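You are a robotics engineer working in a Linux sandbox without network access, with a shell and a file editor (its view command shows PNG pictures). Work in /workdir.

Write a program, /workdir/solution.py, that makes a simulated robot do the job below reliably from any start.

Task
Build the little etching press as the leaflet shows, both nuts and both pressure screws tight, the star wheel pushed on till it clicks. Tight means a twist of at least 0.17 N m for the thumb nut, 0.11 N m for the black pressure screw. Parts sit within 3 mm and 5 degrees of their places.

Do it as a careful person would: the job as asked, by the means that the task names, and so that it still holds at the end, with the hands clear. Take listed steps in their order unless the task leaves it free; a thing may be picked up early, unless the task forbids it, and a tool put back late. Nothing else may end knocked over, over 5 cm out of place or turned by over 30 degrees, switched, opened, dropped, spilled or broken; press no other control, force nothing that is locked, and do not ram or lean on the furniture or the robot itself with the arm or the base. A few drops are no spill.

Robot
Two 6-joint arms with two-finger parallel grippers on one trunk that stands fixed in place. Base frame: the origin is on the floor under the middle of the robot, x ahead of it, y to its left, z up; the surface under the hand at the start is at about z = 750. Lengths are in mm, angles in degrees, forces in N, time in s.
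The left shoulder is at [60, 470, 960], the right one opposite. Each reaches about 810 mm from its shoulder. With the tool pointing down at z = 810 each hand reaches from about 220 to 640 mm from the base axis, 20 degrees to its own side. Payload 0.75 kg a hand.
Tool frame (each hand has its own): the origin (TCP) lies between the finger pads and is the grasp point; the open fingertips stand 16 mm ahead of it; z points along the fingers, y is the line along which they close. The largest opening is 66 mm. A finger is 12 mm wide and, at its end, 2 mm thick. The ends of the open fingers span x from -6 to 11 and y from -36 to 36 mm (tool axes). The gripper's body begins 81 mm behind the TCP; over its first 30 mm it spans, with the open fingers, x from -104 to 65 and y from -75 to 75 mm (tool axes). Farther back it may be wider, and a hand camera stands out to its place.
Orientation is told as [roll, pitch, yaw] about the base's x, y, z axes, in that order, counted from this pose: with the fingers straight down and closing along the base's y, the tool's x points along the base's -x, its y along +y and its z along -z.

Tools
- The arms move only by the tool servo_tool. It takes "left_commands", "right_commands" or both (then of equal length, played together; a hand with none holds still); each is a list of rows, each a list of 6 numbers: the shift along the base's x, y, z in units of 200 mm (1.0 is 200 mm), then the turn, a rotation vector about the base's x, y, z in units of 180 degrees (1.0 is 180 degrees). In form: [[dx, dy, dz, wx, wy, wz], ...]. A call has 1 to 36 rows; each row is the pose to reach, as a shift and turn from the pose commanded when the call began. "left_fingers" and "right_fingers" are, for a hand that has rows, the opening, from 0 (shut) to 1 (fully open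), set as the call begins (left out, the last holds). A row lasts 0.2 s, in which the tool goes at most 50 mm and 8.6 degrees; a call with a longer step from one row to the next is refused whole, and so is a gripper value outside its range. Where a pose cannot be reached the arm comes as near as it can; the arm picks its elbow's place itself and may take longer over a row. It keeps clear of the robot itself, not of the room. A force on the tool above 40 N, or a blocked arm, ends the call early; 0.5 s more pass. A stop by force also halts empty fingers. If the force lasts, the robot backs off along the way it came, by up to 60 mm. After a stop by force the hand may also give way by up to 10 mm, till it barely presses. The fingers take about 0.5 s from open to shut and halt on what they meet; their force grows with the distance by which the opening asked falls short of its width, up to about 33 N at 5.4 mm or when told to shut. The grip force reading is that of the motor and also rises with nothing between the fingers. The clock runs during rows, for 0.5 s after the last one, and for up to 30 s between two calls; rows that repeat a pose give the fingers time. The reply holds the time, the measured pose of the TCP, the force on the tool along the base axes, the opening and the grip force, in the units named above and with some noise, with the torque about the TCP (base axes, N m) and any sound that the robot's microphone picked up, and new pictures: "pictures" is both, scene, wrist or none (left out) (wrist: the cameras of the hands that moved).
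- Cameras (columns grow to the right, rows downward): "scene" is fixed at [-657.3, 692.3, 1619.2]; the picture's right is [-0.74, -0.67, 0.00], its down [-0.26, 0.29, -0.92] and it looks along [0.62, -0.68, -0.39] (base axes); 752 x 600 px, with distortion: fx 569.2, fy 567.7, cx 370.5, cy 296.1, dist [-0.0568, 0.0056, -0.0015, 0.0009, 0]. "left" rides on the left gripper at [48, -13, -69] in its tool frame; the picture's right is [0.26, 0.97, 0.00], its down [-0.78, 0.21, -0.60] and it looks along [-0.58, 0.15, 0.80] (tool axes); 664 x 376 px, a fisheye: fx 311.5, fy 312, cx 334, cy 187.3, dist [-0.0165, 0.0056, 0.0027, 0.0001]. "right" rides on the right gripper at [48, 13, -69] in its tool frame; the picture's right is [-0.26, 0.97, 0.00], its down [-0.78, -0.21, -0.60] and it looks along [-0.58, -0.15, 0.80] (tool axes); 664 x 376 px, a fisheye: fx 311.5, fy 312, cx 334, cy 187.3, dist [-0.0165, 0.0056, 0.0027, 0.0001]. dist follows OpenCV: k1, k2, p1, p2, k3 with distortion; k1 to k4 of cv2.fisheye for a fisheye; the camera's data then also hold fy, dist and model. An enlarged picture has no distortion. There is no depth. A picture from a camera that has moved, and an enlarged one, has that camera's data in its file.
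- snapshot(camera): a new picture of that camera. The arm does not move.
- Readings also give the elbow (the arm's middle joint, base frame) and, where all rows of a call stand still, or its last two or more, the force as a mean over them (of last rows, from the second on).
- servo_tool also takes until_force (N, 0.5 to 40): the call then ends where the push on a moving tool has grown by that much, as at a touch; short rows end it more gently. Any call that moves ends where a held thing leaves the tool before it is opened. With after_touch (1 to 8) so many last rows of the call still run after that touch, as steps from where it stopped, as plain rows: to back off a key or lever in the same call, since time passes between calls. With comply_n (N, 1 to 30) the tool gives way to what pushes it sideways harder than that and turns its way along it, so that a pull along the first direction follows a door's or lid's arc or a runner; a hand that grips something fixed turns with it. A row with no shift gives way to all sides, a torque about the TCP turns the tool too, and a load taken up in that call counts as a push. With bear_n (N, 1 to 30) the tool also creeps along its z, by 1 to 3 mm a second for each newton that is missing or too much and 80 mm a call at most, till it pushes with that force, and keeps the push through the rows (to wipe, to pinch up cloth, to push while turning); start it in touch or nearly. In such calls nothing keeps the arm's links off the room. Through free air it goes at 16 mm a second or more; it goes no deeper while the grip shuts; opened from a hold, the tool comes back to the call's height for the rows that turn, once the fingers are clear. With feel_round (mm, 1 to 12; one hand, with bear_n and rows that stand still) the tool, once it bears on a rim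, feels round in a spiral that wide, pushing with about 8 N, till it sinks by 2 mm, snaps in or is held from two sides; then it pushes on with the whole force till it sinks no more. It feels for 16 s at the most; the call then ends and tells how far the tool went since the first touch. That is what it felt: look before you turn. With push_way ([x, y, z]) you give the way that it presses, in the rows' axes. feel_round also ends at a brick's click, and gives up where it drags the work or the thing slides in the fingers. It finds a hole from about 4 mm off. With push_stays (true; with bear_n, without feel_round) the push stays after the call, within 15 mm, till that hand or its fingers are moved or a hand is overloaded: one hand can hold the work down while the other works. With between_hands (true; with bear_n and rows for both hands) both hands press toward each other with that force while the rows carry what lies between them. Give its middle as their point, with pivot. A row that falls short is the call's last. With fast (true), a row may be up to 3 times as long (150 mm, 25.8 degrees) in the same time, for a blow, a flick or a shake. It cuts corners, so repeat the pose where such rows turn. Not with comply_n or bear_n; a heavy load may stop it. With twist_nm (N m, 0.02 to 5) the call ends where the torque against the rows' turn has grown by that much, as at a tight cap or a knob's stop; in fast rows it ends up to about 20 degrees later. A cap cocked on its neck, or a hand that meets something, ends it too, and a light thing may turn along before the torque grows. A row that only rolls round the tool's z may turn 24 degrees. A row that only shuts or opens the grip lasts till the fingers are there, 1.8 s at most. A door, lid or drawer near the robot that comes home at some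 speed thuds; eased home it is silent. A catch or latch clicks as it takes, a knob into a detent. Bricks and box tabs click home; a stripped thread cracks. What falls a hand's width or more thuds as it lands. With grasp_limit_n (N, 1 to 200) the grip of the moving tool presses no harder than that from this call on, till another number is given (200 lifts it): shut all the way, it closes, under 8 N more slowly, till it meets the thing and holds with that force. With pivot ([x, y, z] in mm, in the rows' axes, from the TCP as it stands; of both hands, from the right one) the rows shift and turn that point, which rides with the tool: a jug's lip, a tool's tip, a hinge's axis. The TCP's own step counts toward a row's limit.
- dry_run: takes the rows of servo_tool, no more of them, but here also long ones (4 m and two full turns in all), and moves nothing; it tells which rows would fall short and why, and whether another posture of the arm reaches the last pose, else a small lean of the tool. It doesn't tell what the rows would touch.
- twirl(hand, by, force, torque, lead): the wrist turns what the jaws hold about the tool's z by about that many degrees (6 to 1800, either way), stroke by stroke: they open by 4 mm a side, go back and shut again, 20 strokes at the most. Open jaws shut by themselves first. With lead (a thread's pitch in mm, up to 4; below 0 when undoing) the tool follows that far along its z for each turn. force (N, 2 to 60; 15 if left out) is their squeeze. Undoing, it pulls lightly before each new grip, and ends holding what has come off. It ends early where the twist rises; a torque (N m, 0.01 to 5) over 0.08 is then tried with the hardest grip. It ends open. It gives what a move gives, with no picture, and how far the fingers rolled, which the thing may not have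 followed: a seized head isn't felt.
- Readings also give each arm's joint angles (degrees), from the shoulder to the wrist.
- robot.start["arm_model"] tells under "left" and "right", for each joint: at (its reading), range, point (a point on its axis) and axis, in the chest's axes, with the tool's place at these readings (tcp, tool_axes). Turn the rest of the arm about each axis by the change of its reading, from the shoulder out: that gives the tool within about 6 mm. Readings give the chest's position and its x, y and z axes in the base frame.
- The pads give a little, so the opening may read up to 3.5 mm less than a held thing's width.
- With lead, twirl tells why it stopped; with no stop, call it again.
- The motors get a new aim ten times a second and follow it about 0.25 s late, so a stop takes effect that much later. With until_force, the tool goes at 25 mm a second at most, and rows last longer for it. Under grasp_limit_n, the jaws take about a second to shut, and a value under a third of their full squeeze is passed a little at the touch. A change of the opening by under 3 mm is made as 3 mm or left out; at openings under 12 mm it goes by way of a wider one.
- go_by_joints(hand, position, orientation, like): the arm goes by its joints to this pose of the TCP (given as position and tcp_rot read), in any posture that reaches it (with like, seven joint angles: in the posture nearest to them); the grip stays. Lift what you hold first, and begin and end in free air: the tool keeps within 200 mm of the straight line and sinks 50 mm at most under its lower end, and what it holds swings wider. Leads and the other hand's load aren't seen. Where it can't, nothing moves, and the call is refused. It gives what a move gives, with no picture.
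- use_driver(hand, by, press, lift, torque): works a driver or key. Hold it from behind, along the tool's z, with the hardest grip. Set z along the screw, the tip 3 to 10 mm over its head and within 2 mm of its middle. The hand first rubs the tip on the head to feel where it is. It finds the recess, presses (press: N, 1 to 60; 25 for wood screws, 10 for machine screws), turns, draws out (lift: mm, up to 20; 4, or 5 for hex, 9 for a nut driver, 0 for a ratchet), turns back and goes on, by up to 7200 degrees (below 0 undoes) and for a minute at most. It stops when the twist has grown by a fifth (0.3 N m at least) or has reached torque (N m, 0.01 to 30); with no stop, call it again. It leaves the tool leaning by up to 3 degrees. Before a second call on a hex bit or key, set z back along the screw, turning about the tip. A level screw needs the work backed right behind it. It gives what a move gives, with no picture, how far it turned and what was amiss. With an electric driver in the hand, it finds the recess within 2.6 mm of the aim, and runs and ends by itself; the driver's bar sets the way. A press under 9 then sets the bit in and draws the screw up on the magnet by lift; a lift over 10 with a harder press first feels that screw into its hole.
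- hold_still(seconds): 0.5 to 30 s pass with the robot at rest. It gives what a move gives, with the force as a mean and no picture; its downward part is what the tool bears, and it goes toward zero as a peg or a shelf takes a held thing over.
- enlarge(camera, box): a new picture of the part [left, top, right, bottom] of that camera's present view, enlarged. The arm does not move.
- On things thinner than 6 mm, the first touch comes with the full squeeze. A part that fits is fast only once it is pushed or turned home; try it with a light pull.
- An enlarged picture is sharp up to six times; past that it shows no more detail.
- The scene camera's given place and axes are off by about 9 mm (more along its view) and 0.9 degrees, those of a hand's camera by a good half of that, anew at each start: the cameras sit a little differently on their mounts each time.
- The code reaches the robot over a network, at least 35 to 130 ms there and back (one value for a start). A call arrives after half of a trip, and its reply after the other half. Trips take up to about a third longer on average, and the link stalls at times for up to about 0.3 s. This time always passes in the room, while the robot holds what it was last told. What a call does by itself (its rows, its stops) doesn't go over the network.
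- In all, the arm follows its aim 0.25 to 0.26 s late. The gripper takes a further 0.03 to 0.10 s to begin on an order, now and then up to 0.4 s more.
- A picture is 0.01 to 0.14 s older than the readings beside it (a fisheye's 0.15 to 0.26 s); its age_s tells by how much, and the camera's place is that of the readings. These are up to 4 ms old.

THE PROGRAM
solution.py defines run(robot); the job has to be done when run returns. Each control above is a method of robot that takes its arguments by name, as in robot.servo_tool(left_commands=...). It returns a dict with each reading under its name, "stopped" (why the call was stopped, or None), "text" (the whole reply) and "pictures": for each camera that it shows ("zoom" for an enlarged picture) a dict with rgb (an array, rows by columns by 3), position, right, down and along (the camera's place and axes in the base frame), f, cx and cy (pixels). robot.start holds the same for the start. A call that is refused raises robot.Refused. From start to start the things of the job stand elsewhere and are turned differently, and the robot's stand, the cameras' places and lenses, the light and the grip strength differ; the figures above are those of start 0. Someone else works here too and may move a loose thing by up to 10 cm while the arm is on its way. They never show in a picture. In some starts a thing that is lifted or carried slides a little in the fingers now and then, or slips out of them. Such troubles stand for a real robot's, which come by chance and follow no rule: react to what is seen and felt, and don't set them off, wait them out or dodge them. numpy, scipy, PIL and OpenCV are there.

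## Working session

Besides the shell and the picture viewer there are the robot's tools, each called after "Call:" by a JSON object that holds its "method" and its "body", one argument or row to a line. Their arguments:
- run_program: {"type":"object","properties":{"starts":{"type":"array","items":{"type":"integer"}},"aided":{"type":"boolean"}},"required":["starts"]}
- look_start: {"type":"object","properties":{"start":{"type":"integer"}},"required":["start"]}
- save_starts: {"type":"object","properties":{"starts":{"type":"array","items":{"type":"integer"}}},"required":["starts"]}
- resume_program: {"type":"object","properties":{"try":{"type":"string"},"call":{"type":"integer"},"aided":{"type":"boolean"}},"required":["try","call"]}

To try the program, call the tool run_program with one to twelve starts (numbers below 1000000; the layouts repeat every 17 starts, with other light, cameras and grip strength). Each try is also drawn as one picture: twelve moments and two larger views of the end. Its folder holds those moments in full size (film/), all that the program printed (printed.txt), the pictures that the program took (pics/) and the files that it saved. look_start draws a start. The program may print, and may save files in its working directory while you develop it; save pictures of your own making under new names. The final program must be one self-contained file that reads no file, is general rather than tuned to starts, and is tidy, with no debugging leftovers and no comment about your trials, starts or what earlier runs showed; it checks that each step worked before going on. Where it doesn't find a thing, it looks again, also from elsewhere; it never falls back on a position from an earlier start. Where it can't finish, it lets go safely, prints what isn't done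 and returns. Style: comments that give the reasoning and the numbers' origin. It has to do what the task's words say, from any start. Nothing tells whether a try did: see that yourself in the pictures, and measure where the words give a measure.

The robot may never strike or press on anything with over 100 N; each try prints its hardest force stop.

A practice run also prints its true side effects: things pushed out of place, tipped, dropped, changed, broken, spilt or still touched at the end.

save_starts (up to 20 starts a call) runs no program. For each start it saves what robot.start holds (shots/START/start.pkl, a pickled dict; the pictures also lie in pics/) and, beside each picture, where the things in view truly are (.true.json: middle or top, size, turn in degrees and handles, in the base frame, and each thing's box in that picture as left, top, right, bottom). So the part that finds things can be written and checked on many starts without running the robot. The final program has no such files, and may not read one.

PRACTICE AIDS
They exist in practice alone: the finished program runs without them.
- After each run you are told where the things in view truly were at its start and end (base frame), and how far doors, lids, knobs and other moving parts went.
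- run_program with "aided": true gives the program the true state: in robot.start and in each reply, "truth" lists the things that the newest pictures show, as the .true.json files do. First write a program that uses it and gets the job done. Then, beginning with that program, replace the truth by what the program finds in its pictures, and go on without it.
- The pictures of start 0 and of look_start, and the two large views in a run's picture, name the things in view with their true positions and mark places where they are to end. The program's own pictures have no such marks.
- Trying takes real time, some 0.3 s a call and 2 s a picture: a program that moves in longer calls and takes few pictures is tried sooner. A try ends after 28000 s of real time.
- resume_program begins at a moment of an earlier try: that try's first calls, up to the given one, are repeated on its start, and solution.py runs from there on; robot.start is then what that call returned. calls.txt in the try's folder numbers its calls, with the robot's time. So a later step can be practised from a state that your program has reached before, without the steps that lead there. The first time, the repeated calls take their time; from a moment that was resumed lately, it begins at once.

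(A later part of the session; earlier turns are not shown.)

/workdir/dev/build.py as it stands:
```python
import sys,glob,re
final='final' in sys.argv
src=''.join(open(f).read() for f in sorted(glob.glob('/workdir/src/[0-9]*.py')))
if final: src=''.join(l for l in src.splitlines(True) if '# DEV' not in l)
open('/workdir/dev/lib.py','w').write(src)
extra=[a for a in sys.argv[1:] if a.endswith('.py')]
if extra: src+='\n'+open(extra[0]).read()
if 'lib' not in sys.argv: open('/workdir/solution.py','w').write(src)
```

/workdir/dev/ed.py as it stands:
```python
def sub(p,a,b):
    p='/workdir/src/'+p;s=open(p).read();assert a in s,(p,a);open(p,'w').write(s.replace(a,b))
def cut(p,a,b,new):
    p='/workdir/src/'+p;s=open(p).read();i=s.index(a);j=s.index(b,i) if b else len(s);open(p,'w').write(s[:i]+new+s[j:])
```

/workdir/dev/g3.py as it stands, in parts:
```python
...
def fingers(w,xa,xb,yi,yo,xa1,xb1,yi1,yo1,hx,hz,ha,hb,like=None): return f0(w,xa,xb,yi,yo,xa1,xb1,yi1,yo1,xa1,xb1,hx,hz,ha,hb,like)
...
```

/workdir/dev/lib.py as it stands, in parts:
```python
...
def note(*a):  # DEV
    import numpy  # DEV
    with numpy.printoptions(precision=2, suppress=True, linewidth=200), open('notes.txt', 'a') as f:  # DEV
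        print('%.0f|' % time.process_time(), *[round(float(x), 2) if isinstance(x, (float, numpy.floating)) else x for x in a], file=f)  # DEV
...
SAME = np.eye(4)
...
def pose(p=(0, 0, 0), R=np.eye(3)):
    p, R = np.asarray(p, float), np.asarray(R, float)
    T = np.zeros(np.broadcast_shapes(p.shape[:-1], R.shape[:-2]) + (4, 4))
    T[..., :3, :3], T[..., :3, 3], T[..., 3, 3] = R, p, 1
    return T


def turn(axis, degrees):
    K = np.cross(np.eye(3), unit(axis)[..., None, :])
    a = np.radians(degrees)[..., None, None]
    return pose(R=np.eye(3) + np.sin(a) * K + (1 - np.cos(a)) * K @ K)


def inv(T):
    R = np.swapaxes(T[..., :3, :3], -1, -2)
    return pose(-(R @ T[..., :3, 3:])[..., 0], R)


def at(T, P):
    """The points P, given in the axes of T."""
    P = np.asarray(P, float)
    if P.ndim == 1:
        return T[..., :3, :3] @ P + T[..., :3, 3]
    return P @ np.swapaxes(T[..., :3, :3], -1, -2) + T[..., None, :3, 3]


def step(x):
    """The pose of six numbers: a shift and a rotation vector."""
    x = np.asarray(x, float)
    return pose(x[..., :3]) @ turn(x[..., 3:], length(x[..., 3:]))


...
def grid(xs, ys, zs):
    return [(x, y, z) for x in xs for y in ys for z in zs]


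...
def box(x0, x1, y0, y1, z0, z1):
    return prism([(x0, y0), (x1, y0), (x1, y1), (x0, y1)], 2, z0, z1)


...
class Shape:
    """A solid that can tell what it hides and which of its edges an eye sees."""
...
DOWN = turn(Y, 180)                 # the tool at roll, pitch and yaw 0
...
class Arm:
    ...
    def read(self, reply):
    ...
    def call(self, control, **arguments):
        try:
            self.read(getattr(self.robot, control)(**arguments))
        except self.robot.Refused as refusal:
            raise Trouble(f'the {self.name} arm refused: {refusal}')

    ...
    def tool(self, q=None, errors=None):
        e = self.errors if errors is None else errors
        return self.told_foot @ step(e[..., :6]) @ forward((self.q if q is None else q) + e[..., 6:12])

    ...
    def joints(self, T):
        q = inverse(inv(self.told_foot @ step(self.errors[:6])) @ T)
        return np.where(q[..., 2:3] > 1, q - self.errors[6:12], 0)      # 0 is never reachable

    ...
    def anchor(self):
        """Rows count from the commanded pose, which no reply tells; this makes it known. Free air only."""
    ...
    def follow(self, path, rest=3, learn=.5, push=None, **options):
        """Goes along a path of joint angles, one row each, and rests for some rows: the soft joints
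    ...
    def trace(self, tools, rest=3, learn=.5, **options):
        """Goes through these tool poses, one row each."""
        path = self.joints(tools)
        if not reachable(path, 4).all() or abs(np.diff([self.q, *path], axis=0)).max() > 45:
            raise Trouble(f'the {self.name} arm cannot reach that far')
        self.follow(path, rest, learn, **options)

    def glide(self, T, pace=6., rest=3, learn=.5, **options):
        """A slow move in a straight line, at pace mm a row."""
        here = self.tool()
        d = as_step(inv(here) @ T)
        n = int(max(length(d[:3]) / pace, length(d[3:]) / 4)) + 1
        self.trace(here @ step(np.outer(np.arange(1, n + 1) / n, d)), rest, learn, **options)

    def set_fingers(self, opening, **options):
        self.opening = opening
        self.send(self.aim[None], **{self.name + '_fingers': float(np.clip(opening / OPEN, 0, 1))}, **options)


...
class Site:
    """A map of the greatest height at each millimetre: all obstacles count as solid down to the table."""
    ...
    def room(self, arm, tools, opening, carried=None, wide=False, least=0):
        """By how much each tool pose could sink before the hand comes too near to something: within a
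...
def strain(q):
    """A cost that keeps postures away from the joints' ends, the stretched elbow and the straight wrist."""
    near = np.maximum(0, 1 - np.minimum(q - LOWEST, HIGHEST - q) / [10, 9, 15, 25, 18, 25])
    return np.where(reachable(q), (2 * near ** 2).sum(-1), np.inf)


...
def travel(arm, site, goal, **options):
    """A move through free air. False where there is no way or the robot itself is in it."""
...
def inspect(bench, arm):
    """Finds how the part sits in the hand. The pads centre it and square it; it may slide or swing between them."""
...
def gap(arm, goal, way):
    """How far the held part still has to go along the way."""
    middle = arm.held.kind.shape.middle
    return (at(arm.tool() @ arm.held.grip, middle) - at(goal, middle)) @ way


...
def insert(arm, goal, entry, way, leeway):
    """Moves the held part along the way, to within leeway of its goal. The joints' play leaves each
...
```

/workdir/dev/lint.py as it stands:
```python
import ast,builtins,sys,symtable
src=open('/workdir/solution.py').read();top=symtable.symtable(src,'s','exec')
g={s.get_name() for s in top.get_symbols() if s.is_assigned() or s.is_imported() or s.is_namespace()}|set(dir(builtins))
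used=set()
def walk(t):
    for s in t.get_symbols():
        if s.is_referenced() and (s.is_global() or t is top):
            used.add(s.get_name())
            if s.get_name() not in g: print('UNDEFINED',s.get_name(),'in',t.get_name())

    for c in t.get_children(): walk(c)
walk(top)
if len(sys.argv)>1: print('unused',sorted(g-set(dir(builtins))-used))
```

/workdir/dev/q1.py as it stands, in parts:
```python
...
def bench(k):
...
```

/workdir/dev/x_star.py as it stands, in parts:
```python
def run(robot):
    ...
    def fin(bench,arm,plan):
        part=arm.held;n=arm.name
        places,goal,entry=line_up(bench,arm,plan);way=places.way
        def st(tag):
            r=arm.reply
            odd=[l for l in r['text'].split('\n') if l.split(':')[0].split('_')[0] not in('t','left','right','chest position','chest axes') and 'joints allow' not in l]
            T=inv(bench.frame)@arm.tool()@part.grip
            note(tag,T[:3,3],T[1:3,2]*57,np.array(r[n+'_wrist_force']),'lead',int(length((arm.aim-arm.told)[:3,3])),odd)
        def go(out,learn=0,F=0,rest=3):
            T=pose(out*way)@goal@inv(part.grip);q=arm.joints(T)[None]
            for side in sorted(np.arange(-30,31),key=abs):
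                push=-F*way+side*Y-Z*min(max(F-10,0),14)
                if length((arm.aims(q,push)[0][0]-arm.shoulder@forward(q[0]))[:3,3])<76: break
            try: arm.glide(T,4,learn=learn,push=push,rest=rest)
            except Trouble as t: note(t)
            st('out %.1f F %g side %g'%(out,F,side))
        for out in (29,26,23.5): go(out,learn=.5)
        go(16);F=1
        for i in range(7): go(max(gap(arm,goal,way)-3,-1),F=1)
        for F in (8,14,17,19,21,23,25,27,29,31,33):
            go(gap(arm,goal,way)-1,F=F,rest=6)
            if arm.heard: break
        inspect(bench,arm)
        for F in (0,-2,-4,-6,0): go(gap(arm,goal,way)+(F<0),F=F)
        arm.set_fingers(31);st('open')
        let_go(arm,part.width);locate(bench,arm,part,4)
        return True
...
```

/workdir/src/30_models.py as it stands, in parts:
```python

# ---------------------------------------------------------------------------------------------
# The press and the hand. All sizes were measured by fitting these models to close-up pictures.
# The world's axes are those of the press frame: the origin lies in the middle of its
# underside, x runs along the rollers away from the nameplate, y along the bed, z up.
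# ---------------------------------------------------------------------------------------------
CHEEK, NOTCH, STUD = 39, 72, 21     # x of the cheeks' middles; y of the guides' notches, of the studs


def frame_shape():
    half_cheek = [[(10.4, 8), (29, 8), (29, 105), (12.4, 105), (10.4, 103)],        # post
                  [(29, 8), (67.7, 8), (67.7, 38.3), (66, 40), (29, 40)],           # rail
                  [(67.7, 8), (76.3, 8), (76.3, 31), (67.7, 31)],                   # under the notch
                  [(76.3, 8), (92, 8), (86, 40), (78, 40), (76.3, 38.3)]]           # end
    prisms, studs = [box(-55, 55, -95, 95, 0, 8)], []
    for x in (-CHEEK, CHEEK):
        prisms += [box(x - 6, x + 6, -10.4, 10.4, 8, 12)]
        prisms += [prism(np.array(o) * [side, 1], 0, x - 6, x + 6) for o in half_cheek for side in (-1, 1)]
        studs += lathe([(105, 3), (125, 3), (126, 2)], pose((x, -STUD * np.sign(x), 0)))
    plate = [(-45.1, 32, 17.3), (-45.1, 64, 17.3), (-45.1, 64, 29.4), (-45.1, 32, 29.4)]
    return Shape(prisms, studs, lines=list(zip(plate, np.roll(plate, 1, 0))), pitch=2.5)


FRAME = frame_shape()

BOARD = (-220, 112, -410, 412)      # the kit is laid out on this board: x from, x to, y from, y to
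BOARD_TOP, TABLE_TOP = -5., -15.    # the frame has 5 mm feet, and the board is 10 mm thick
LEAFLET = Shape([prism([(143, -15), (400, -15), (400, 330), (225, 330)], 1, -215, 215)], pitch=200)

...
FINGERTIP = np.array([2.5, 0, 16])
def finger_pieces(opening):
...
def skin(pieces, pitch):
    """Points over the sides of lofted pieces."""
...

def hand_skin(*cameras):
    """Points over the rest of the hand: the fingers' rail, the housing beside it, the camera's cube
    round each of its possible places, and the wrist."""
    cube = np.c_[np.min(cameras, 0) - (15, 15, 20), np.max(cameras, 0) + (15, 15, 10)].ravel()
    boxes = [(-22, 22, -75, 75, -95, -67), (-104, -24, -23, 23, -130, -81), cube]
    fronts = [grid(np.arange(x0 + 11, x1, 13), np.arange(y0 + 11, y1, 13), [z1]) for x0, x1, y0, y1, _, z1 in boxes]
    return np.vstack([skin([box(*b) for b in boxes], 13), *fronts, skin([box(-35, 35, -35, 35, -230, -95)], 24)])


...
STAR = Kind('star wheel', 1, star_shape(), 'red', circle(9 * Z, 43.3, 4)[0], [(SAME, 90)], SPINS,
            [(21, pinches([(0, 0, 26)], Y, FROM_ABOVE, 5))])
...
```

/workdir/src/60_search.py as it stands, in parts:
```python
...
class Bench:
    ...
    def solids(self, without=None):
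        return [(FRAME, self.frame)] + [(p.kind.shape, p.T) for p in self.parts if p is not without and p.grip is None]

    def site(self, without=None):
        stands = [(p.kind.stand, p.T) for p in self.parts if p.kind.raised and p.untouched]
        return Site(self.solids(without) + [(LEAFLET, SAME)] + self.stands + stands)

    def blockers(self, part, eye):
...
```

```bash
cd /workdir; tail -n +31 runs/037_start5/notes.txt | grep -v pic | cut -c1-180
```

```text
3| out -1.0 F 1 side 0 [-49.86  -0.05  69.69] [ 0.27 -0.07] [-3.9 -1.5  3.9] lead 14 []
3| out -1.0 F 1 side 0 [-49.87   0.02  69.43] [0.15 0.04] [-3.3 -0.5 -1.1] lead 26 []
3| out -0.4 F 8 side 0 [-49.49   0.19  69.08] [0.07 0.13] [-8.7  4.4 -2.5] lead 43 []
3| out -0.8 F 14 side 0 [-49.2    0.39  68.73] [-0.07  0.23] [-15.1   0.2   0.5] lead 59 []
3| out -1.1 F 17 side 0 [-49.03   0.64  68.38] [-0.13  0.32] [-17.7   1.    2.9] lead 68 []
3| out -1.3 F 19 side 0 [-48.71   0.17  67.72] [-0.02  0.23] [-18.3   2.5   3.3] lead 75 []
3| out -1.6 F 21 side 2 [-48.37   0.57  66.65] [-0.31  0.32] [-16.4   2.9   3.1] lead 75 []
3| out -1.9 F 23 side 4 [-48.06   0.58  66.1 ] [-0.32  0.42] [-20.2  -2.5   3.8] lead 75 []
3| out -2.2 F 25 side 6 [-47.49   0.86  65.31] [-0.39  0.61] [-21.2  -5.1   4.3] lead 76 []
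3| out -2.8 F 27 side 7 [-47.17   0.93  65.02] [-0.33  0.8 ] [-23.2  -5.    6.5] lead 74 []
3| out -3.1 F 29 side 9 [-46.98   1.01  64.83] [-0.28  0.79] [-24.1  -6.4   5.5] lead 75 []
3| out -3.3 F 31 side 11 [-46.59   1.11  64.8 ] [-0.08  0.66] [-24.5  -2.9   5.4] lead 76 []
3| out -3.7 F 33 side 13 [-46.3    1.41  64.8 ] [-0.22  0.67] [-28.   -8.8   5.8] lead 78 []
3|   inspect star wheel 2 0.77 300 slid [-1.06 -0.07 -0.32 -1.1   4.73 -0.86] w 19.6 at [-61.16   2.92  65.49] 
3| out -2.4 F 0 side 0 [-48.86  -0.11  67.54] [-0.1  -0.05] [ 0.6  3.1 -1.2] lead 26 []
3| out 0.6 F -2 side 0 [-49.57  -0.16  68.51] [-0.03  0.22] [ 4.7  6.5 -1.9] lead 26 []
3| out 1.3 F -4 side 0 [-51.33  -0.29  69.04] [0.21 0.14] [ 2.9  0.1 -1.6] lead 28 []
3| out 3.0 F -6 side 0 [-52.86  -0.19  69.05] [0.1  0.06] [ 6.3  2.8 -0.6] lead 33 []
3| out 3.6 F 0 side 0 [-52.72  -0.02  69.04] [-0.15 -0.14] [ 2.1  3.7 -1.6] lead 25 []
3| open [-53.19   0.87  68.75] [-0.3   0.04] [ 3.2  5.1 -2.5] lead 25 []
3|   locate star wheel [0.36, 0.73] 0.56 450 moved [-3.11 -2.93  4.92 -0.24  0.14  2.04] at [-66.4    1.97  69.16] 
```

```bash
cd /workdir/dev; python - <<'E'
s=open('x_star.py').read()
a=s.index("        for F in (8,14,17");b=s.index("        inspect(bench,arm)")
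s=s[:a]+'''        go(-1,F=10);go(-1,F=19,rest=10);go(0);home=gap(arm,goal,way)
        for d in (2,4,6,9,12):
            if arm.heard: break
            go(home+d);go(home+d)
            try: arm.follow(arm.joints(pose(home*way)@goal@inv(part.grip))[None],rest=3,learn=0,push=-18*way)
            except Trouble as t: note(t)
            st('tap %g'%d);go(home)
'''+s[b:]
s=s.replace("-Z*min(max(F-10,0),14)","").replace("<76","<79")
open('x_star.py','w').write(s)
E
python build.py x_star.py; python lint.py
```

```text
(no output)
```

Call:
{"method": "resume_program", "body": {
  "try": "029_start5",
  "call": 1110
}}

```text
start 5: the program ran to its end; ended at 1896 s after 64 calls; force stops 0; side effects: none; picture: runs/038_start5/film.png
truly, at the start (base frame, mm): short bearing block middle [343.0, 143.0, 766.0], turned -9.0 degrees; tall bearing block middle [365.0, -444.0, 759.0], turned 39.0 degrees; guide roller middle [480.0, 290.0, 775.0], turned -90.0 degrees; short bearing block middle [371.0, 341.0, 766.0], turned -78.0 degrees; tall bearing block middle [469.0, -155.0, 773.0], turned 23.0 degrees; guide roller middle [480.0, 355.0, 775.0], turned -90.0 degrees; lower roller middle [485.0, 200.0, 782.0], turned -90.0 degrees; long-shafted roller middle [484.0, -200.0, 782.0], turned -90.0 degrees; little press bed middle [610.0, 280.0, 773.0], turned -90.0 degrees; felt pad middle [385.0, 0.0, 772.0], turned -90.0 degrees; crosshead middle [500.0, -295.0, 773.0], turned -90.0 degrees; thumb nut middle [458.0, -397.0, 767.0], turned 167.0 degrees; thumb nut middle [441.0, -110.0, 767.0], turned 156.0 degrees; black pressure screw middle [625.0, -423.0, 774.0], turned -124.0 degrees; black pressure screw middle [575.0, -150.0,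 774.0], turned -91.0 degrees; little star wheel middle [632.0, -332.0, 778.0], turned -178.0 degrees
truly, at the end (base frame, mm): tall bearing block middle [599.0, -4.0, 852.0], turned 88.0 degrees; guide roller middle [556.0, -74.0, 799.0], turned -92.0 degrees; short bearing block middle [521.0, -1.0, 782.0], turned -92.0 degrees; tall bearing block middle [521.0, 0.0, 852.0], turned 88.0 degrees; guide roller middle [561.0, 70.0, 799.0], turned -92.0 degrees; lower roller middle [559.0, -2.0, 792.0], turned 88.0 degrees; long-shafted roller middle [551.0, -2.0, 835.0], turned -93.0 degrees; little press bed middle [557.0, 0.0, 811.0], turned -90.0 degrees; felt pad middle [558.0, 0.0, 818.0], turned -90.0 degrees; crosshead middle [560.0, -3.0, 873.0], turned -92.0 degrees; thumb nut middle [460.0, -396.0, 767.0], turned 167.0 degrees; thumb nut middle [598.0, -25.0, 884.0], turned 178.0 degrees; black pressure screw middle [629.0, -423.0, 775.0], turned -34.0 degrees; black pressure screw middle [579.0, -149.0, 775.0], turned -2.0 degrees; little star wheel middle [490.0, 1.0, 834.0], turned -94.0 degrees; little press work board middle [502.0, 1.0, 763.0], turned -90.0 degrees
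```

```bash
cd /workdir; tail -n +31 runs/038_start5/notes.txt | grep -v pic | cut -c1-180
```

```text
2| out -1.0 F 1 side 0 [-49.64  -0.34  69.89] [0.14 0.18] [-10.5 -11.7   3. ] lead 18 []
2| out -1.0 F 1 side 0 [-49.65  -0.35  69.84] [0.16 0.08] [-5.9 -3.6  3. ] lead 14 []
2| out -1.0 F 10 side 0 [-49.28  -0.09  69.57] [-0.07 -0.01] [-10.8   1.8  -2.1] lead 50 []
2| out -1.0 F 19 side 2 [-48.58   0.77  69.63] [0.05 0.16] [-23.4  -6.2  -3.5] lead 78 []
2| out 0.0 F 0 side 0 [-49.46  -0.28  69.99] [0.07 0.17] [-3.2 -2.7 -2.5] lead 24 []
3| out 2.2 F 0 side 0 [-49.85  -0.57  70.49] [ 0.2  -0.03] [ 0.2 -0.8 -1.8] lead 24 []
3| out 2.2 F 0 side 0 [-49.85  -0.47  70.59] [ 0.2  -0.03] [ 0.6 -1.8 -2.6] lead 23 []
3| tap 2 [-48.72  -0.19  69.08] [-0.4  -0.47] [-12.1   9.5  -3.4] lead 77 []
3| out 0.2 F 0 side 0 [-49.4   -0.48  69.55] [-0.1  -0.21] [-3.2 -3.2 -1.6] lead 28 []
3| out 4.2 F 0 side 0 [-51.55  -1.45  69.55] [ 0.01 -0.27] [ 3.5  4.5 -2.1] lead 24 []
3| out 4.2 F 0 side 0 [-51.75  -1.37  69.6 ] [ 0.02 -0.18] [ 3.5  4.7 -2.3] lead 24 []
3| tap 4 [-48.69  -0.33  69.06] [-0.13 -0.01] [-22.3  -6.8   1.2] lead 73 []
3| out 0.2 F 0 side 0 [-49.64  -0.77  70.45] [0.22 0.25] [-1.1 -4.  -3.4] lead 28 []
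3| out 6.2 F 0 side 0 [-53.1   -0.66  69.45] [ 0.1 -0.1] [ 2.9  4.4 -3.4] lead 24 []
3| out 6.2 F 0 side 0 [-53.5   -0.48  69.45] [ 0.1 -0.1] [ 3.2  5.4 -3.2] lead 24 []
3| tap 6 [-48.51   0.15  69.33] [-0.24  0.08] [-22.   -7.9   1.3] lead 73 []
3| out 0.2 F 0 side 0 [-49.91  -1.54  69.9 ] [0.12 0.1 ] [-0.5 -0.6 -2.2] lead 24 []
3| out 9.2 F 0 side 0 [-55.5   -1.16  69.43] [-0.09 -0.16] [ 4.6  8.  -2.8] lead 25 []
3| out 9.2 F 0 side 0 [-55.91  -1.09  69.53] [-0.06 -0.16] [ 4.6  6.2 -2.5] lead 24 []
3| tap 9 [-48.26  -0.89  70.57] [-0.17 -0.2 ] [-21.4  -6.5   0.4] lead 72 []
3| out 0.2 F 0 side 0 [-49.37  -0.4   70.41] [0.13 0.34] [ -6.8 -11.    0.9] lead 15 []
3| out 12.2 F 0 side 0 [-57.2   -0.79  69.82] [ 0.01 -0.16] [ 5.5  7.2 -2.5] lead 24 []
3| out 12.2 F 0 side 0 [-58.42  -0.64  70.01] [ 0.01 -0.15] [ 2.5  2.6 -2.2] lead 23 []
3| tap 12 [-47.74   0.52  69.65] [-0.29 -0.13] [-24.5  -8.8   1.6] lead 73 []
3| out 0.2 F 0 side 0 [-48.96  -0.69  69.78] [-0.03  0.18] [-1.8 -3.1 -2. ] lead 24 []
3|   inspect star wheel 2 0.77 297 slid [-0.23 -0.   -0.61 -0.5  -0.06 -0.67] w 19.6 at [-63.9    1.42  69.88] 
3| out 0.3 F 0 side 0 [-49.45  -0.46  70.27] [0.25 0.19] [ 0.1  0.7 -1.4] lead 24 []
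3| out 1.1 F -2 side 0 [-49.37  -0.62  69.95] [ 0.17 -0.01] [ 4.1  4.9 -2.8] lead 26 []
3| out 1.1 F -4 side 0 [-49.69  -0.67  69.83] [ 0.07 -0.  ] [ 3.1  0.5 -1.5] lead 29 []
3| out 1.4 F -6 side 0 [-51.36  -0.95  69.91] [0.25 0.01] [ 6.2  2.2 -1.5] lead 33 []
3| out 2.1 F 0 side 0 [-51.04  -0.65  69.67] [-0.22 -0.18] [ 3.2  6.2 -2.7] lead 24 []
3| open [-51.27   0.01  68.73] [-0.34  0.11] [ 0.1 -0.9 -1.8] lead 25 []
3|   locate star wheel [0.81, 0.8] 0.65 429 moved [ 0.14 -0.37  0.52 -2.15  1.37  0.41] at [-64.39   1.76  69.32] 
```

```bash
cd /workdir/dev; python - <<'E'
s=open('x_star.py').read()
a=s.index("        go(-1,F=10)");b=s.index("        inspect(bench,arm)")
s=s[:a]+'''        told=(arm.told@inv(arm.tool()))[:3,:3]@-way
        for F,o in ((12,{}),(16,{}),(19,{}),(22,{}),(25,{}),(28,{}),(22,dict(comply_n=2)),(26,dict(comply_n=2))):
            arm.call('servo_tool',right_commands=[[0]*6]*15,push_way=told.tolist(),bear_n=F,**o);st('bear %g %s'%(F,o));note(np.array(arm.reply['right_wrist_torque']))
            if arm.heard: break
        arm.anchor();st('anchored')
'''+s[b:]
open('x_star.py','w').write(s)
E
python build.py x_star.py; python lint.py
```

```text
(no output)
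```

Call:
{"method": "resume_program", "body": {
  "try": "029_start5",
  "call": 1110
}}

```text
start 5: the program ran to its end; ended at 1880 s after 47 calls; force stops 1, the hardest at 40 N; side effects: none; picture: runs/039_start5/film.png
truly, at the start (base frame, mm): short bearing block middle [343.0, 143.0, 766.0], turned -9.0 degrees; tall bearing block middle [365.0, -444.0, 759.0], turned 39.0 degrees; guide roller middle [480.0, 290.0, 775.0], turned -90.0 degrees; short bearing block middle [371.0, 341.0, 766.0], turned -78.0 degrees; tall bearing block middle [469.0, -155.0, 773.0], turned 23.0 degrees; guide roller middle [480.0, 355.0, 775.0], turned -90.0 degrees; lower roller middle [485.0, 200.0, 782.0], turned -90.0 degrees; long-shafted roller middle [484.0, -200.0, 782.0], turned -90.0 degrees; little press bed middle [610.0, 280.0, 773.0], turned -90.0 degrees; felt pad middle [385.0, 0.0, 772.0], turned -90.0 degrees; crosshead middle [500.0, -295.0, 773.0], turned -90.0 degrees; thumb nut middle [458.0, -397.0, 767.0], turned 167.0 degrees; thumb nut middle [441.0, -110.0, 767.0], turned 156.0 degrees; black pressure screw middle [625.0, -423.0, 774.0], turned -124.0 degrees; black pressure screw middle [575.0, -150.0, 774.0], turned -91.0 degrees; little star wheel middle [632.0, -332.0, 778.0], turned -178.0 degrees
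truly, at the end (base frame, mm): tall bearing block middle [605.0, 3.0, 852.0], turned 86.0 degrees; guide roller middle [560.0, -67.0, 799.0], turned -94.0 degrees; short bearing block middle [528.0, 8.0, 782.0], turned -94.0 degrees; tall bearing block middle [527.0, 8.0, 852.0], turned 86.0 degrees; guide roller middle [572.0, 77.0, 799.0], turned -94.0 degrees; lower roller middle [566.0, 5.0, 792.0], turned 86.0 degrees; long-shafted roller middle [555.0, 6.0, 835.0], turned -93.0 degrees; little press bed middle [564.0, 8.0, 811.0], turned -91.0 degrees; felt pad middle [566.0, 7.0, 818.0], turned -91.0 degrees; crosshead middle [567.0, 5.0, 873.0], turned -94.0 degrees; thumb nut middle [460.0, -396.0, 767.0], turned 167.0 degrees; thumb nut middle [604.0, -18.0, 884.0], turned 176.0 degrees; black pressure screw middle [629.0, -423.0, 775.0], turned -34.0 degrees; black pressure screw middle [579.0, -149.0, 775.0], turned -2.0 degrees; little star wheel middle [496.0, 9.0, 835.0], turned -93.0 degrees; little press work board middle [502.0, 1.0, 763.0], turned -90.0 degrees
```

```bash
cd /workdir; tail -n +32 runs/039_start5/notes.txt | grep -v pic | cut -c1-200
```

```text
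2| out -1.0 F 1 side 0 [-49.79  -0.24  69.98] [ 0.26 -0.05] [-1.1  3.1 -2.6] lead 25 []
2| bear 12 {} [-49.04   0.44  69.39] [0.35 0.82] [-19.9 -18.7   3.1] lead 25 []
2| [ 0.03 -0.18 -0.19]
2| bear 16 {} [-48.63   0.7   69.06] [0.44 0.91] [-21.4 -18.4   4.2] lead 25 []
2| [ 0.   -0.18 -0.24]
2| bear 19 {} [-47.74   1.85  68.65] [0.41 1.  ] [-26.8 -22.6   5.3] lead 25 []
2| [ 0.02 -0.2  -0.35]
2| bear 22 {} [-43.35   8.01  67.35] [-0.03  1.12] [-28.  -21.7   5.2] lead 27 []
2| [-0.05 -0.2  -0.75]
2| ODD {'heard': 'snap'}
2| bear 25 {} [-31.01  17.1   65.9 ] [-0.93  1.54] [-4.2 -5.2  2.4] lead 32 ['heard: snap', 'stops so far: 1, the hardest at 40 N', 'stopped in row 15 (right hand): the force on the tool passed its li
2| [ 0.03 -0.02 -0.38]
2| anchored [-30.99  16.94  65.9 ] [-0.83  1.54] [ 0.3  4.3 -0.4] lead 22 ['stops so far: 1, the hardest at 40 N']
2|   inspect star wheel 2 0.57 159 slid [-0.7   0.29 -1.22  0.46  0.37  0.47] w 20.4 at [-46.24  17.94  66.54] 
2| out -16.9 F 0 side 0 [-37.75  11.54  68.45] [-1.75  0.02] [12.1 20.4 -8.5] lead 30 ['stops so far: 1, the hardest at 40 N']
2| out -10.6 F -2 side 0 [-40.6   10.55  70.21] [-1.46 -0.15] [14.  18.9 -7.8] lead 24 ['stops so far: 1, the hardest at 40 N']
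2| out -7.7 F -4 side 0 [-43.42   9.59  70.78] [-1.35 -0.26] [15.8 18.7 -6.9] lead 22 ['stops so far: 1, the hardest at 40 N']
3| out -4.9 F -6 side 0 [-45.29   8.03  71.2 ] [-1.56 -0.2 ] [17.7 17.8 -6.3] lead 25 ['stops so far: 1, the hardest at 40 N']
3| out -4.0 F 0 side 0 [-45.97   7.42  71.12] [-1.6  -0.09] [11.1 11.4 -7.2] lead 24 ['stops so far: 1, the hardest at 40 N']
3| open [-46.33   2.55  71.54] [-0.43 -0.15] [ 3.6  7.3 -4. ] lead 23 ['stops so far: 1, the hardest at 40 N']
3|   locate star wheel [0.29, 0.33] 0.2 261 moved [ 1.82 -0.71 -2.59 -1.98 -0.48 -1.  ] at [-43.63  19.39  65.75] 
```

```bash
cd /workdir
cd dev; cat > /tmp/e.py <<'E'
import sys;sys.path.insert(0,'/workdir/dev')
from ed import *
sub('30_models.py',"""def hand_skin(*cameras):
    \"\"\"Points over the rest of the hand: the fingers' rail, the housing beside it, the camera's cube
    round each of its possible places, and the wrist.\"\"\"
    cube = np.c_[np.min(cameras, 0) - (15, 15, 20), np.max(cameras, 0) + (15, 15, 10)].ravel()
    boxes = [(-22, 22, -75, 75, -95, -67), (-104, -24, -23, 23, -130, -81), cube]
    fronts = [grid(np.arange(x0 + 11, x1, 13), np.arange(y0 + 11, y1, 13), [z1]) for x0, x1, y0, y1, _, z1 in boxes]
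    return np.vstack([skin([box(*b) for b in boxes], 13), *fronts, skin([box(-35, 35, -35, 35, -230, -95)], 24)])
""","""RAIL, HOUSING, WRIST = (-22, 22, -75, 75, -95, -67), (-104, -24, -23, 23, -130, -81), (-35, 35, -35, 35, -230, -95)
HAND = Shape(finger_pieces(30) + [box(*b) for b in (RAIL, HOUSING, WRIST, (25, 70, -35, 35, -105, -50))], pitch=100)


def hand_skin(*cameras):
    \"\"\"Points over the rest of the hand: the fingers' rail, the housing beside it, the camera's cube
    round each of its possible places, and the wrist.\"\"\"
    boxes = [RAIL, HOUSING, np.c_[np.min(cameras, 0) - (15, 15, 20), np.max(cameras, 0) + (15, 15, 10)].ravel()]
    fronts = [grid(np.arange(x0 + 11, x1, 13), np.arange(y0 + 11, y1, 13), [z1]) for x0, x1, y0, y1, _, z1 in boxes]
    return np.vstack([skin([box(*b) for b in boxes], 13), *fronts, skin([box(*WRIST)], 24)])
""")
sub('60_search.py',"""    def site(self, without=None):
        stands = [(p.kind.stand, p.T) for p in self.parts if p.kind.raised and p.untouched]
        return Site(self.solids(without) + [(LEAFLET, SAME)] + self.stands + stands)
""","""    def site(self, without=None, also=()):
        stands = [(p.kind.stand, p.T) for p in self.parts if p.kind.raised and p.untouched]
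        return Site([*self.solids(without), (LEAFLET, SAME), *self.stands, *stands, *also])
""")
open('/workdir/src/87_star.py','w').write('''

# ---------------------------------------------------------------------------------------------
# The star wheel. It clicks under more force than it takes to slide the frame, so the other hand
# holds the frame down.
# ---------------------------------------------------------------------------------------------
def hold_down(bench, arm, site):
    """Presses on the crosshead with the shut fingers. Gives the tool's pose, or None if it has no room."""
    x, y, spin, lean, roll = np.random.default_rng(0).uniform([-14, -18, -180, 0, -180], [10, 18, 180, 62, 180], (3000, 5)).T
    tools = bench.frame @ pose(np.c_[x, y, 113 + 0 * x]) @ turn(Z, spin) @ turn(Y, lean) @ turn(Z, roll) @ DOWN @ pose(-FINGERTIP)
    costs = (lean / 40) ** 2 + abs(tools[:, 2, 1])
    arm.set_fingers(0, grasp_limit_n=10)
    for up in (6, 30):
        costs += strain(arm.joints(pose(up * Z) @ tools))
        ok = np.isfinite(costs)
        costs[ok] += np.where(site.room(arm, pose(up * Z) @ tools[ok], 14) > 0, 0, np.inf)
    note('hold', np.isfinite(costs).sum(), costs.min(), lean[costs.argmin()])  # DEV
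    for i in np.argsort(costs)[:8]:
        if np.isfinite(costs[i]) and travel(arm, site, arm.joints(pose(30 * Z) @ tools[i])):
            arm.glide(pose(8 * Z) @ tools[i])
            arm.glide(tools[i], 3, learn=0)
            for force in (6, 16, 26):
                arm.glide(tools[i], rest=1, learn=0, push=-force * Z)
                note('  holding', force, at(arm.tool(), FINGERTIP) - at(tools[i], FINGERTIP), np.array(arm.reply[arm.name + '_wrist_force']))  # DEV
            return tools[i]
    return None
''')
s=open('x_star.py').read()
a=s.index("        told=(arm");b=s.index("        inspect(bench,arm)")
s=s[:a]+'''        other=bench.arms[0]
        H=hold_down(bench,other,bench.site(also=[(HAND,arm.tool()),(STAR.shape,arm.tool()@part.grip)]))
        for F in (8,14,18,20,22,24,26,28,30,32,34,36,38,40):
            go(gap(arm,goal,way)-1,F=F,rest=8)
            if arm.heard: break
        go(gap(arm,goal,way))
        other.glide(H,learn=0);other.glide(pose(30*Z)@H,learn=0)
'''+s[b:]
s=s.replace("        for F in (0,-2,-4,-6,0): go(gap(arm,goal,way)+(F<0),F=F)\n","").replace("<79","<76")
open('x_star.py','w').write(s)
E
python /tmp/e.py; python build.py x_star.py; python lint.py
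```

```text
(no output)
```

Call:
{"method": "resume_program", "body": {
  "try": "029_start5",
  "call": 1110
}}

```text
start 5: the program ran to its end; ended at 1905 s after 61 calls; force stops 1, the hardest at 40 N; side effects: none; picture: runs/040_start5/film.png
truly, at the start (base frame, mm): short bearing block middle [343.0, 143.0, 766.0], turned -9.0 degrees; tall bearing block middle [365.0, -444.0, 759.0], turned 39.0 degrees; guide roller middle [480.0, 290.0, 775.0], turned -90.0 degrees; short bearing block middle [371.0, 341.0, 766.0], turned -78.0 degrees; tall bearing block middle [469.0, -155.0, 773.0], turned 23.0 degrees; guide roller middle [480.0, 355.0, 775.0], turned -90.0 degrees; lower roller middle [485.0, 200.0, 782.0], turned -90.0 degrees; long-shafted roller middle [484.0, -200.0, 782.0], turned -90.0 degrees; little press bed middle [610.0, 280.0, 773.0], turned -90.0 degrees; felt pad middle [385.0, 0.0, 772.0], turned -90.0 degrees; crosshead middle [500.0, -295.0, 773.0], turned -90.0 degrees; thumb nut middle [458.0, -397.0, 767.0], turned 167.0 degrees; thumb nut middle [441.0, -110.0, 767.0], turned 156.0 degrees; black pressure screw middle [625.0, -423.0, 774.0], turned -124.0 degrees; black pressure screw middle [575.0, -150.0, 774.0], turned -91.0 degrees; little star wheel middle [632.0, -332.0, 778.0], turned -178.0 degrees
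truly, at the end (base frame, mm): tall bearing block middle [615.0, 2.0, 852.0], turned 83.0 degrees; guide roller middle [566.0, -65.0, 799.0], turned -97.0 degrees; short bearing block middle [538.0, 12.0, 782.0], turned -98.0 degrees; tall bearing block middle [538.0, 11.0, 852.0], turned 83.0 degrees; guide roller middle [585.0, 78.0, 799.0], turned -97.0 degrees; lower roller middle [577.0, 7.0, 792.0], turned 82.0 degrees; long-shafted roller middle [565.0, 8.0, 835.0], turned -97.0 degrees; little press bed middle [575.0, 10.0, 811.0], turned -95.0 degrees; felt pad middle [577.0, 8.0, 818.0], turned -95.0 degrees; crosshead middle [577.0, 6.0, 873.0], turned -97.0 degrees; thumb nut middle [460.0, -396.0, 767.0], turned 167.0 degrees; thumb nut middle [613.0, -19.0, 884.0], turned 172.0 degrees; black pressure screw middle [630.0, -423.0, 775.0], turned -34.0 degrees; black pressure screw middle [580.0, -149.0, 775.0], turned -2.0 degrees; little star wheel middle [507.0, 15.0, 835.0], turned -97.0 degrees; little press work board middle [502.0, 1.0, 763.0], turned -90.0 degrees
```

```bash
cd /workdir; tail -n +32 runs/040_start5/notes.txt | grep -v pic | cut -c1-200
```

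```text
2| out -1.0 F 1 side 0 [-49.89  -0.28  69.97] [0.17 0.06] [-8.4 -9.9  3.5] lead 16 []
2| hold 41 0.66 27.5
3|   holding 6 [ 1.84 -1.47  1.87] [ 8.  -6.1  3.8]
3|   holding 16 [ 1.48 -1.15  1.67] [ 9.7 -8.2 13.1]
3|   holding 26 [ 1.77 -1.17  1.52] [-8.5  9.2 25.8]
3| out -0.4 F 8 side 0 [-48.89   0.17  69.23] [ 0.14 -0.03] [-9.7 -1.   1.3] lead 37 []
3| out -1.4 F 14 side 0 [-48.49   0.06  68.97] [ 0.   -0.11] [-11.7   6.2  -3.2] lead 63 []
3| out -1.8 F 18 side 1 [-48.12   0.32  68.92] [-0.22 -0.01] [-18.2   1.6  -3.7] lead 76 []
3| out -2.2 F 20 side 4 [-48.     0.47  69.14] [-0.12  0.17] [-20.5  -4.6  -3.8] lead 76 []
3| out -2.3 F 22 side 7 [-47.91   0.67  69.15] [-0.11  0.17] [-21.2  -4.1  -5.1] lead 76 []
3| out -2.4 F 24 side 9 [-47.74   0.81  69.17] [0.02 0.13] [-19.2   0.6  -4.2] lead 75 []
3| out -2.6 F 26 side 13 [-47.45   1.12  69.42] [-0.14  0.05] [-26.  -12.9  -4.8] lead 75 []
3| out -2.9 F 28 side 16 [-47.37   1.38  69.47] [-0.22  0.14] [-26.4 -13.   -4.9] lead 75 []
3| out -2.9 F 30 side 19 [-47.2    1.53  69.58] [-0.28  0.13] [-25.9 -12.9  -5.4] lead 76 []
3| out -3.1 F 32 side 18 [-46.9    1.85  69.49] [-0.28  0.13] [-31.5 -17.5  -0.8] lead 75 []
3| the right arm was stopped: stopped in row 3 (right hand): the force on the tool passed its limit at 40 N (the readings are from after the stop); the commanded pose is now the measured one
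3| out -3.4 F 34 side 20 [-47.91   0.34  69.91] [-0.04  0.06] [-4.2 -7.2  3.2] lead 20 ['stops so far: 1, the hardest at 40 N', 'stopped in row 3 (right hand): the force on the tool passed its limit a
3| out -2.4 F 36 side 24 [-39.26  10.45  76.18] [-2.15 -1.01] [-23.6 -12.3  -2.7] lead 69 ['stops so far: 1, the hardest at 40 N']
3| out -11.1 F 38 side 27 [-34.33  15.68  78.14] [-2.9  -1.22] [-23.6 -12.5  -4. ] lead 70 ['stops so far: 1, the hardest at 40 N']
3| ODD {'heard': 'snap'}
3| out -16.0 F 40 side 30 [-28.25  18.58  77.77] [-3.47 -1.6 ] [-15.4  -4.9  -6.8] lead 70 ['heard: snap', 'stops so far: 1, the hardest at 40 N']
3| out -21.1 F 0 side 0 [-30.36  14.48  76.34] [-2.23 -0.59] [ 7.5 11.  -2.7] lead 23 ['stops so far: 1, the hardest at 40 N']
4|   inspect star wheel 2 0.62 108 slid [ 0.11  0.21 -1.26  0.29 -5.37  0.33] w 20.7 at [-45.68  14.85  75.28] 
4| open [-32.17   9.64  71.36] [-1.53  5.1 ] [ 5.1 10.1 -1.1] lead 23 ['stops so far: 1, the hardest at 40 N']
4|   locate star wheel [0.44, 0.44] 0.27 206 moved [-0.51  1.8  -0.97  3.13  0.07 -0.9 ] at [-44.72  14.02  74.7 ] 
```

```bash
cd /workdir/dev; python - <<'E'
s=open('x_star.py').read()
a=s.index("        for F in (8,14,18");b=s.index("        go(gap(arm,goal,way))\n        other")
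s=s[:a]+'''        go(-1,F=8);go(-1,F=17)
        ph=np.linspace(0,1,30);size=np.minimum(1,6*np.minimum(ph,1-ph));ring=at(turn(Z,720*ph),X)*size[:,None]
        for F,side,sh,rock,tw in ((17,0,2,0,0),(17,0,0,0,8),(17,0,0,2.5,0),(17,0,0,5,0),(25,13,0,0,8),(25,13,0,2.5,0),(25,13,0,5,0),(25,13,0,8,0)):
            home=pose((gap(arm,goal,way)-1)*way)@goal@pose(8*Z)
            W=home@step(np.c_[sh*ring,rock*ring+tw*ring[:,1:2]*Z])@pose(-8*Z)
            try: arm.trace(W@inv(part.grip),learn=0,push=-F*way+side*Y)
            except Trouble as t: note(t)
            st(str((F,side,sh,rock,tw,arm.width)))
            if arm.heard: break
'''+s[b:]
open('x_star.py','w').write(s)
E
python build.py x_star.py; python lint.py
```

```text
(no output)
```

Call:
{"method": "resume_program", "body": {
  "try": "029_start5",
  "call": 1110
}}

```text
start 5: the program ran to its end; ended at 1896 s after 52 calls; force stops 0; side effects: none; picture: runs/041_start5/film.png
truly, at the start (base frame, mm): short bearing block middle [343.0, 143.0, 766.0], turned -9.0 degrees; tall bearing block middle [365.0, -444.0, 759.0], turned 39.0 degrees; guide roller middle [480.0, 290.0, 775.0], turned -90.0 degrees; short bearing block middle [371.0, 341.0, 766.0], turned -78.0 degrees; tall bearing block middle [469.0, -155.0, 773.0], turned 23.0 degrees; guide roller middle [480.0, 355.0, 775.0], turned -90.0 degrees; lower roller middle [485.0, 200.0, 782.0], turned -90.0 degrees; long-shafted roller middle [484.0, -200.0, 782.0], turned -90.0 degrees; little press bed middle [610.0, 280.0, 773.0], turned -90.0 degrees; felt pad middle [385.0, 0.0, 772.0], turned -90.0 degrees; crosshead middle [500.0, -295.0, 773.0], turned -90.0 degrees; thumb nut middle [458.0, -397.0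, 767.0], turned 167.0 degrees; thumb nut middle [441.0, -110.0, 767.0], turned 156.0 degrees; black pressure screw middle [625.0, -423.0, 774.0], turned -124.0 degrees; black pressure screw middle [575.0, -150.0, 774.0], turned -91.0 degrees; little star wheel middle [632.0, -332.0, 778.0], turned -178.0 degrees
truly, at the end (base frame, mm): tall bearing block middle [599.0, -3.0, 852.0], turned 88.0 degrees; guide roller middle [556.0, -74.0, 799.0], turned -92.0 degrees; short bearing block middle [521.0, -1.0, 782.0], turned -92.0 degrees; tall bearing block middle [521.0, 0.0, 852.0], turned 88.0 degrees; guide roller middle [561.0, 70.0, 799.0], turned -92.0 degrees; lower roller middle [560.0, -2.0, 792.0], turned 88.0 degrees; long-shafted roller middle [551.0, -1.0, 835.0], turned -92.0 degrees; little press bed middle [558.0, 1.0, 811.0], turned -89.0 degrees; felt pad middle [560.0, 1.0, 818.0], turned -90.0 degrees; crosshead middle [560.0, -3.0, 873.0], turned -92.0 degrees; thumb nut middle [460.0, -396.0, 767.0], turned 167.0 degrees; thumb nut middle [598.0, -24.0, 884.0], turned 178.0 degrees; black pressure screw middle [629.0, -423.0, 775.0], turned -34.0 degrees; black pressure screw middle [579.0, -149.0, 775.0], turned -2.0 degrees; little star wheel middle [493.0, 1.0, 835.0], turned -92.0 degrees; little press work board middle [502.0, 1.0, 763.0], turned -90.0 degrees
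```

```bash
cd /workdir; tail -n +36 runs/041_start5/notes.txt | grep -v pic | cut -c1-200
```

```text
2|   holding 26 [ 1.65 -0.85  1.9 ] [ 2.  -1.2 21.3]
2| out -1.0 F 8 side 0 [-49.32   0.17  70.01] [-0.09 -0.08] [-4.4  7.2 -3.6] lead 43 []
3| out -1.0 F 17 side 0 [-48.62   0.71  69.68] [-0.11  0.01] [-22.4  -7.3   0.6] lead 70 []
3| (17, 0, 2, 0, 0, 19.6) [-48.3    0.68  69.38] [-0.06  0.02] [-15.    2.2  -3.2] lead 69 []
3| (17, 0, 0, 0, 8, 19.6) [-47.99  -0.03  69.1 ] [-0.2  -0.05] [-20.9  -8.7  -0.4] lead 65 []
3| ODD {'heard': 'snap'}
3| (17, 0, 0, 2.5, 0, 19.5) [-45.67  -0.59  67.85] [-0.42  0.24] [-14.5  -0.1  -1.2] lead 62 ['heard: snap']
3| out -3.6 F 0 side 0 [-46.01  -0.32  67.91] [0.39 0.  ] [ 0.1 -1.7  1.7] lead 17 []
3|   inspect star wheel 2 0.78 284 slid [-1.01  0.32 -1.14  0.95  1.96  0.34] w 19.5 at [-62.26   1.42  68.25] 
3| open [-49.03   1.09  69.05] [-0.34 -1.95] [-2.6 -6.7  1.1] lead 17 []
3|   locate star wheel [0.81, 0.8] 0.65 403 moved [-0.51 -0.96  0.13  1.46 -0.69  0.26] at [-62.44   1.48  69.84] 
```

```bash
cd /workdir
ls runs | tail -32 | tr '\n' ' '; for r in runs/02[4-9]*; do echo $r; grep -h -A12 "take .* felt" $r/notes.txt 2>/dev/null | head -0; grep -h "locate felt\|locate bed\|roll \[" $r/notes.txt 2>/dev/null| tail -11 | cut -c1-170; done | tail -42
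```

```text
017_start3 018_start3 019_start3 020_start21 020_start3 020_start6 021_start11 021_start28 021_start45 022_start11 023_start11 023_start28 024_start2 024_start3 024_start5 025_start2 026_start2 027_start2 028_start2 029_start5 030_start5 031_start5 032_start5 033_start5 034_start5 035_start5 036_start5 037_start5 038_start5 039_start5 040_start5 041_start5 runs/024_start2
63|   locate bed [0.9, 0.9] 0.88 511 moved [ 0.41  2.48 -1.12 -0.03 -0.18  0.09] at [ 0.39 60.48 45.88] TRUE [ 0 59 46] yaw -90.0 tilt 0
63|   locate bed [0.88, 0.88] 0.78 780 moved [ 0.02 -1.96 -0.5  -0.86 -0.61 -0.05] at [ 0.38 58.58 45.38] TRUE [ 0 59 46] yaw -90.0 tilt 0
63|   locate bed [0.85, 0.85] 0.76 782 moved [-0.14 -0.64  0.65  0.23  0.33 -0.03] at [ 0.25 57.93 46.04] TRUE [ 0 59 46] yaw -90.0 tilt 0
63|     roll [ 2.23 25.64 41.78  0.25 -0.28  0.97]
63|     roll [ 0.82 13.   41.88  0.26 -0.15  0.63]
63|     roll [-0.46  4.6  41.68  0.16 -0.04  0.31]
63|     roll [ 0.45  1.46 42.18  0.13  0.27 -0.02]
63|   locate bed [0.9, 0.9] 0.73 729 moved [-0.73 -0.06  0.23 -0.46 -0.41 -0.04] at [-0.29  1.42 46.41] TRUE [ 0  1 46] yaw -90.0 tilt 0
63|   locate felt [0.79, 0.8] 0.75 250 moved [ 0.27 -0.76 -0.58  0.73  1.06 -0.63] at [-169.73    0.48    6.66] TRUE [-170    0    7] yaw -90.0 tilt 0
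63|   locate felt [0.91, 0.9] 0.88 244 moved [ 0.12  0.31  0.3   0.06 -0.35 -0.07] at [-169.63    0.79    6.95] TRUE [-170    0    7] yaw -90.0 tilt 0
65|   locate felt [0.85, 0.86] 0.79 238 moved [-0.32 -1.45 -0.86 -0.8   0.31  0.16] at [ 0.31  1.42 52.64] TRUE [ 0  2 53] yaw 90.0 tilt 0
runs/024_start3
74|     roll [ 0.01 -1.45 42.36 -0.11  0.03  0.36]
74|   locate bed [0.78, 0.78] 0.59 780 moved [ 0.31 -0.93  0.33  0.63  0.22  0.03] at [ 0.35 -2.41 46.69] TRUE [ 0 -3 46] yaw -90.0 tilt 0
74|   locate bed [0.9, 0.9] 0.86 307 moved [ 0.2  -1.1   0.59  0.88  0.   -0.25] at [ 0.55 -3.57 47.27] TRUE [ 0 -3 46] yaw -90.0 tilt 0
74|   locate bed [0.85, 0.85] 0.82 307 moved [ 0.02  0.29  0.19 -0.28 -0.25  0.1 ] at [ 0.56 -3.27 47.47] TRUE [ 0 -3 46] yaw -90.0 tilt 0
74|     roll [-0.07 -3.85 42.35  0.29  0.11  0.06]
74|     roll [-0.08 -1.78 42.49 -0.31  0.22 -0.04]
74|     roll [ 0.52 -0.38 42.36 -0.02  0.01 -0.14]
74|     roll [-1.18 -0.47 42.5  -0.    0.32  0.46]
74|   locate bed [0.86, 0.86] 0.83 307 moved [ 0.86  0.73  0.59  0.76 -0.3   0.05] at [-0.32  0.22 47.08] TRUE [-1  1 46] yaw -90.0 tilt 0
74|   locate felt [0.62, 0.81] 0.76 277 moved [ 0.37  1.64 -0.84 -0.62  0.04 -0.11] at [-170.06   -0.55    7.06] TRUE [-170    0    7] yaw -90.0 tilt 0
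74|   locate felt [0.88, 0.88] 0.87 247 moved [ 0.04 -0.1   0.14  0.09  0.52 -0.07] at [-170.12   -0.45    7.2 ] TRUE [-170    0    7] yaw -90.0 tilt 0
runs/024_start5
62|   locate bed [0.84, 0.84] 0.75 545 moved [ 0.23  0.96 -0.45 -0.84  0.23 -0.12] at [ 0.25 59.02 46.55] TRUE [ 0 58 46] yaw -90.0 tilt 0
62|   locate bed [0.77, 0.77] 0.75 315 moved [-0.14 -0.94  0.47  0.4   0.53  0.01] at [ 0.15 58.06 47.03] TRUE [ 0 58 46] yaw -90.0 tilt 0
62|   locate bed [0.76, 0.76] 0.58 331 moved [ 0.32  0.21  0.11 -0.33  0.27  0.19] at [ 0.48 58.3  47.14] TRUE [ 0 58 46] yaw -90.0 tilt 0
62|     roll [ 1.48 27.37 42.81 -0.19  0.4   0.14]
62|     roll [ 1.02 14.29 42.52 -0.09  0.4   0.12]
62|     roll [-0.07  4.98 42.52  0.23  0.2   0.32]
62|     roll [ 0.08  0.1  42.45  0.42  0.22  0.1 ]
62|   locate bed [0.85, 0.85] 0.75 328 moved [ 0.03  1.38  1.03 -0.99  0.28  0.16] at [ 0.15  1.51 47.49] TRUE [ 0  1 46] yaw -90.0 tilt 0
62|   locate felt [0.26, 0.82] 0.74 392 moved [ 1.44 -1.01  0.21  0.66 -0.8  -0.4 ] at [-169.49   -0.71    7.55] TRUE [-170    0    7] yaw -90.0 tilt 0
63|   locate felt [0.85, 0.85] 0.76 351 moved [ 0.36  0.16  0.32 -0.33  0.14  0.06] at [-169.13   -0.53    7.87] TRUE [-170    0    7] yaw -90.0 tilt 0
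63|   locate felt [0.84, 0.84] 0.75 351 moved [ 0.95  1.65  0.7  -0.97  0.32  2.42] at [ 0.96  1.69 54.2 ] TRUE [ 1  2 53] yaw -87.0 tilt 0
runs/025_start2
runs/026_start2
runs/027_start2
runs/028_start2
runs/029_start5
```

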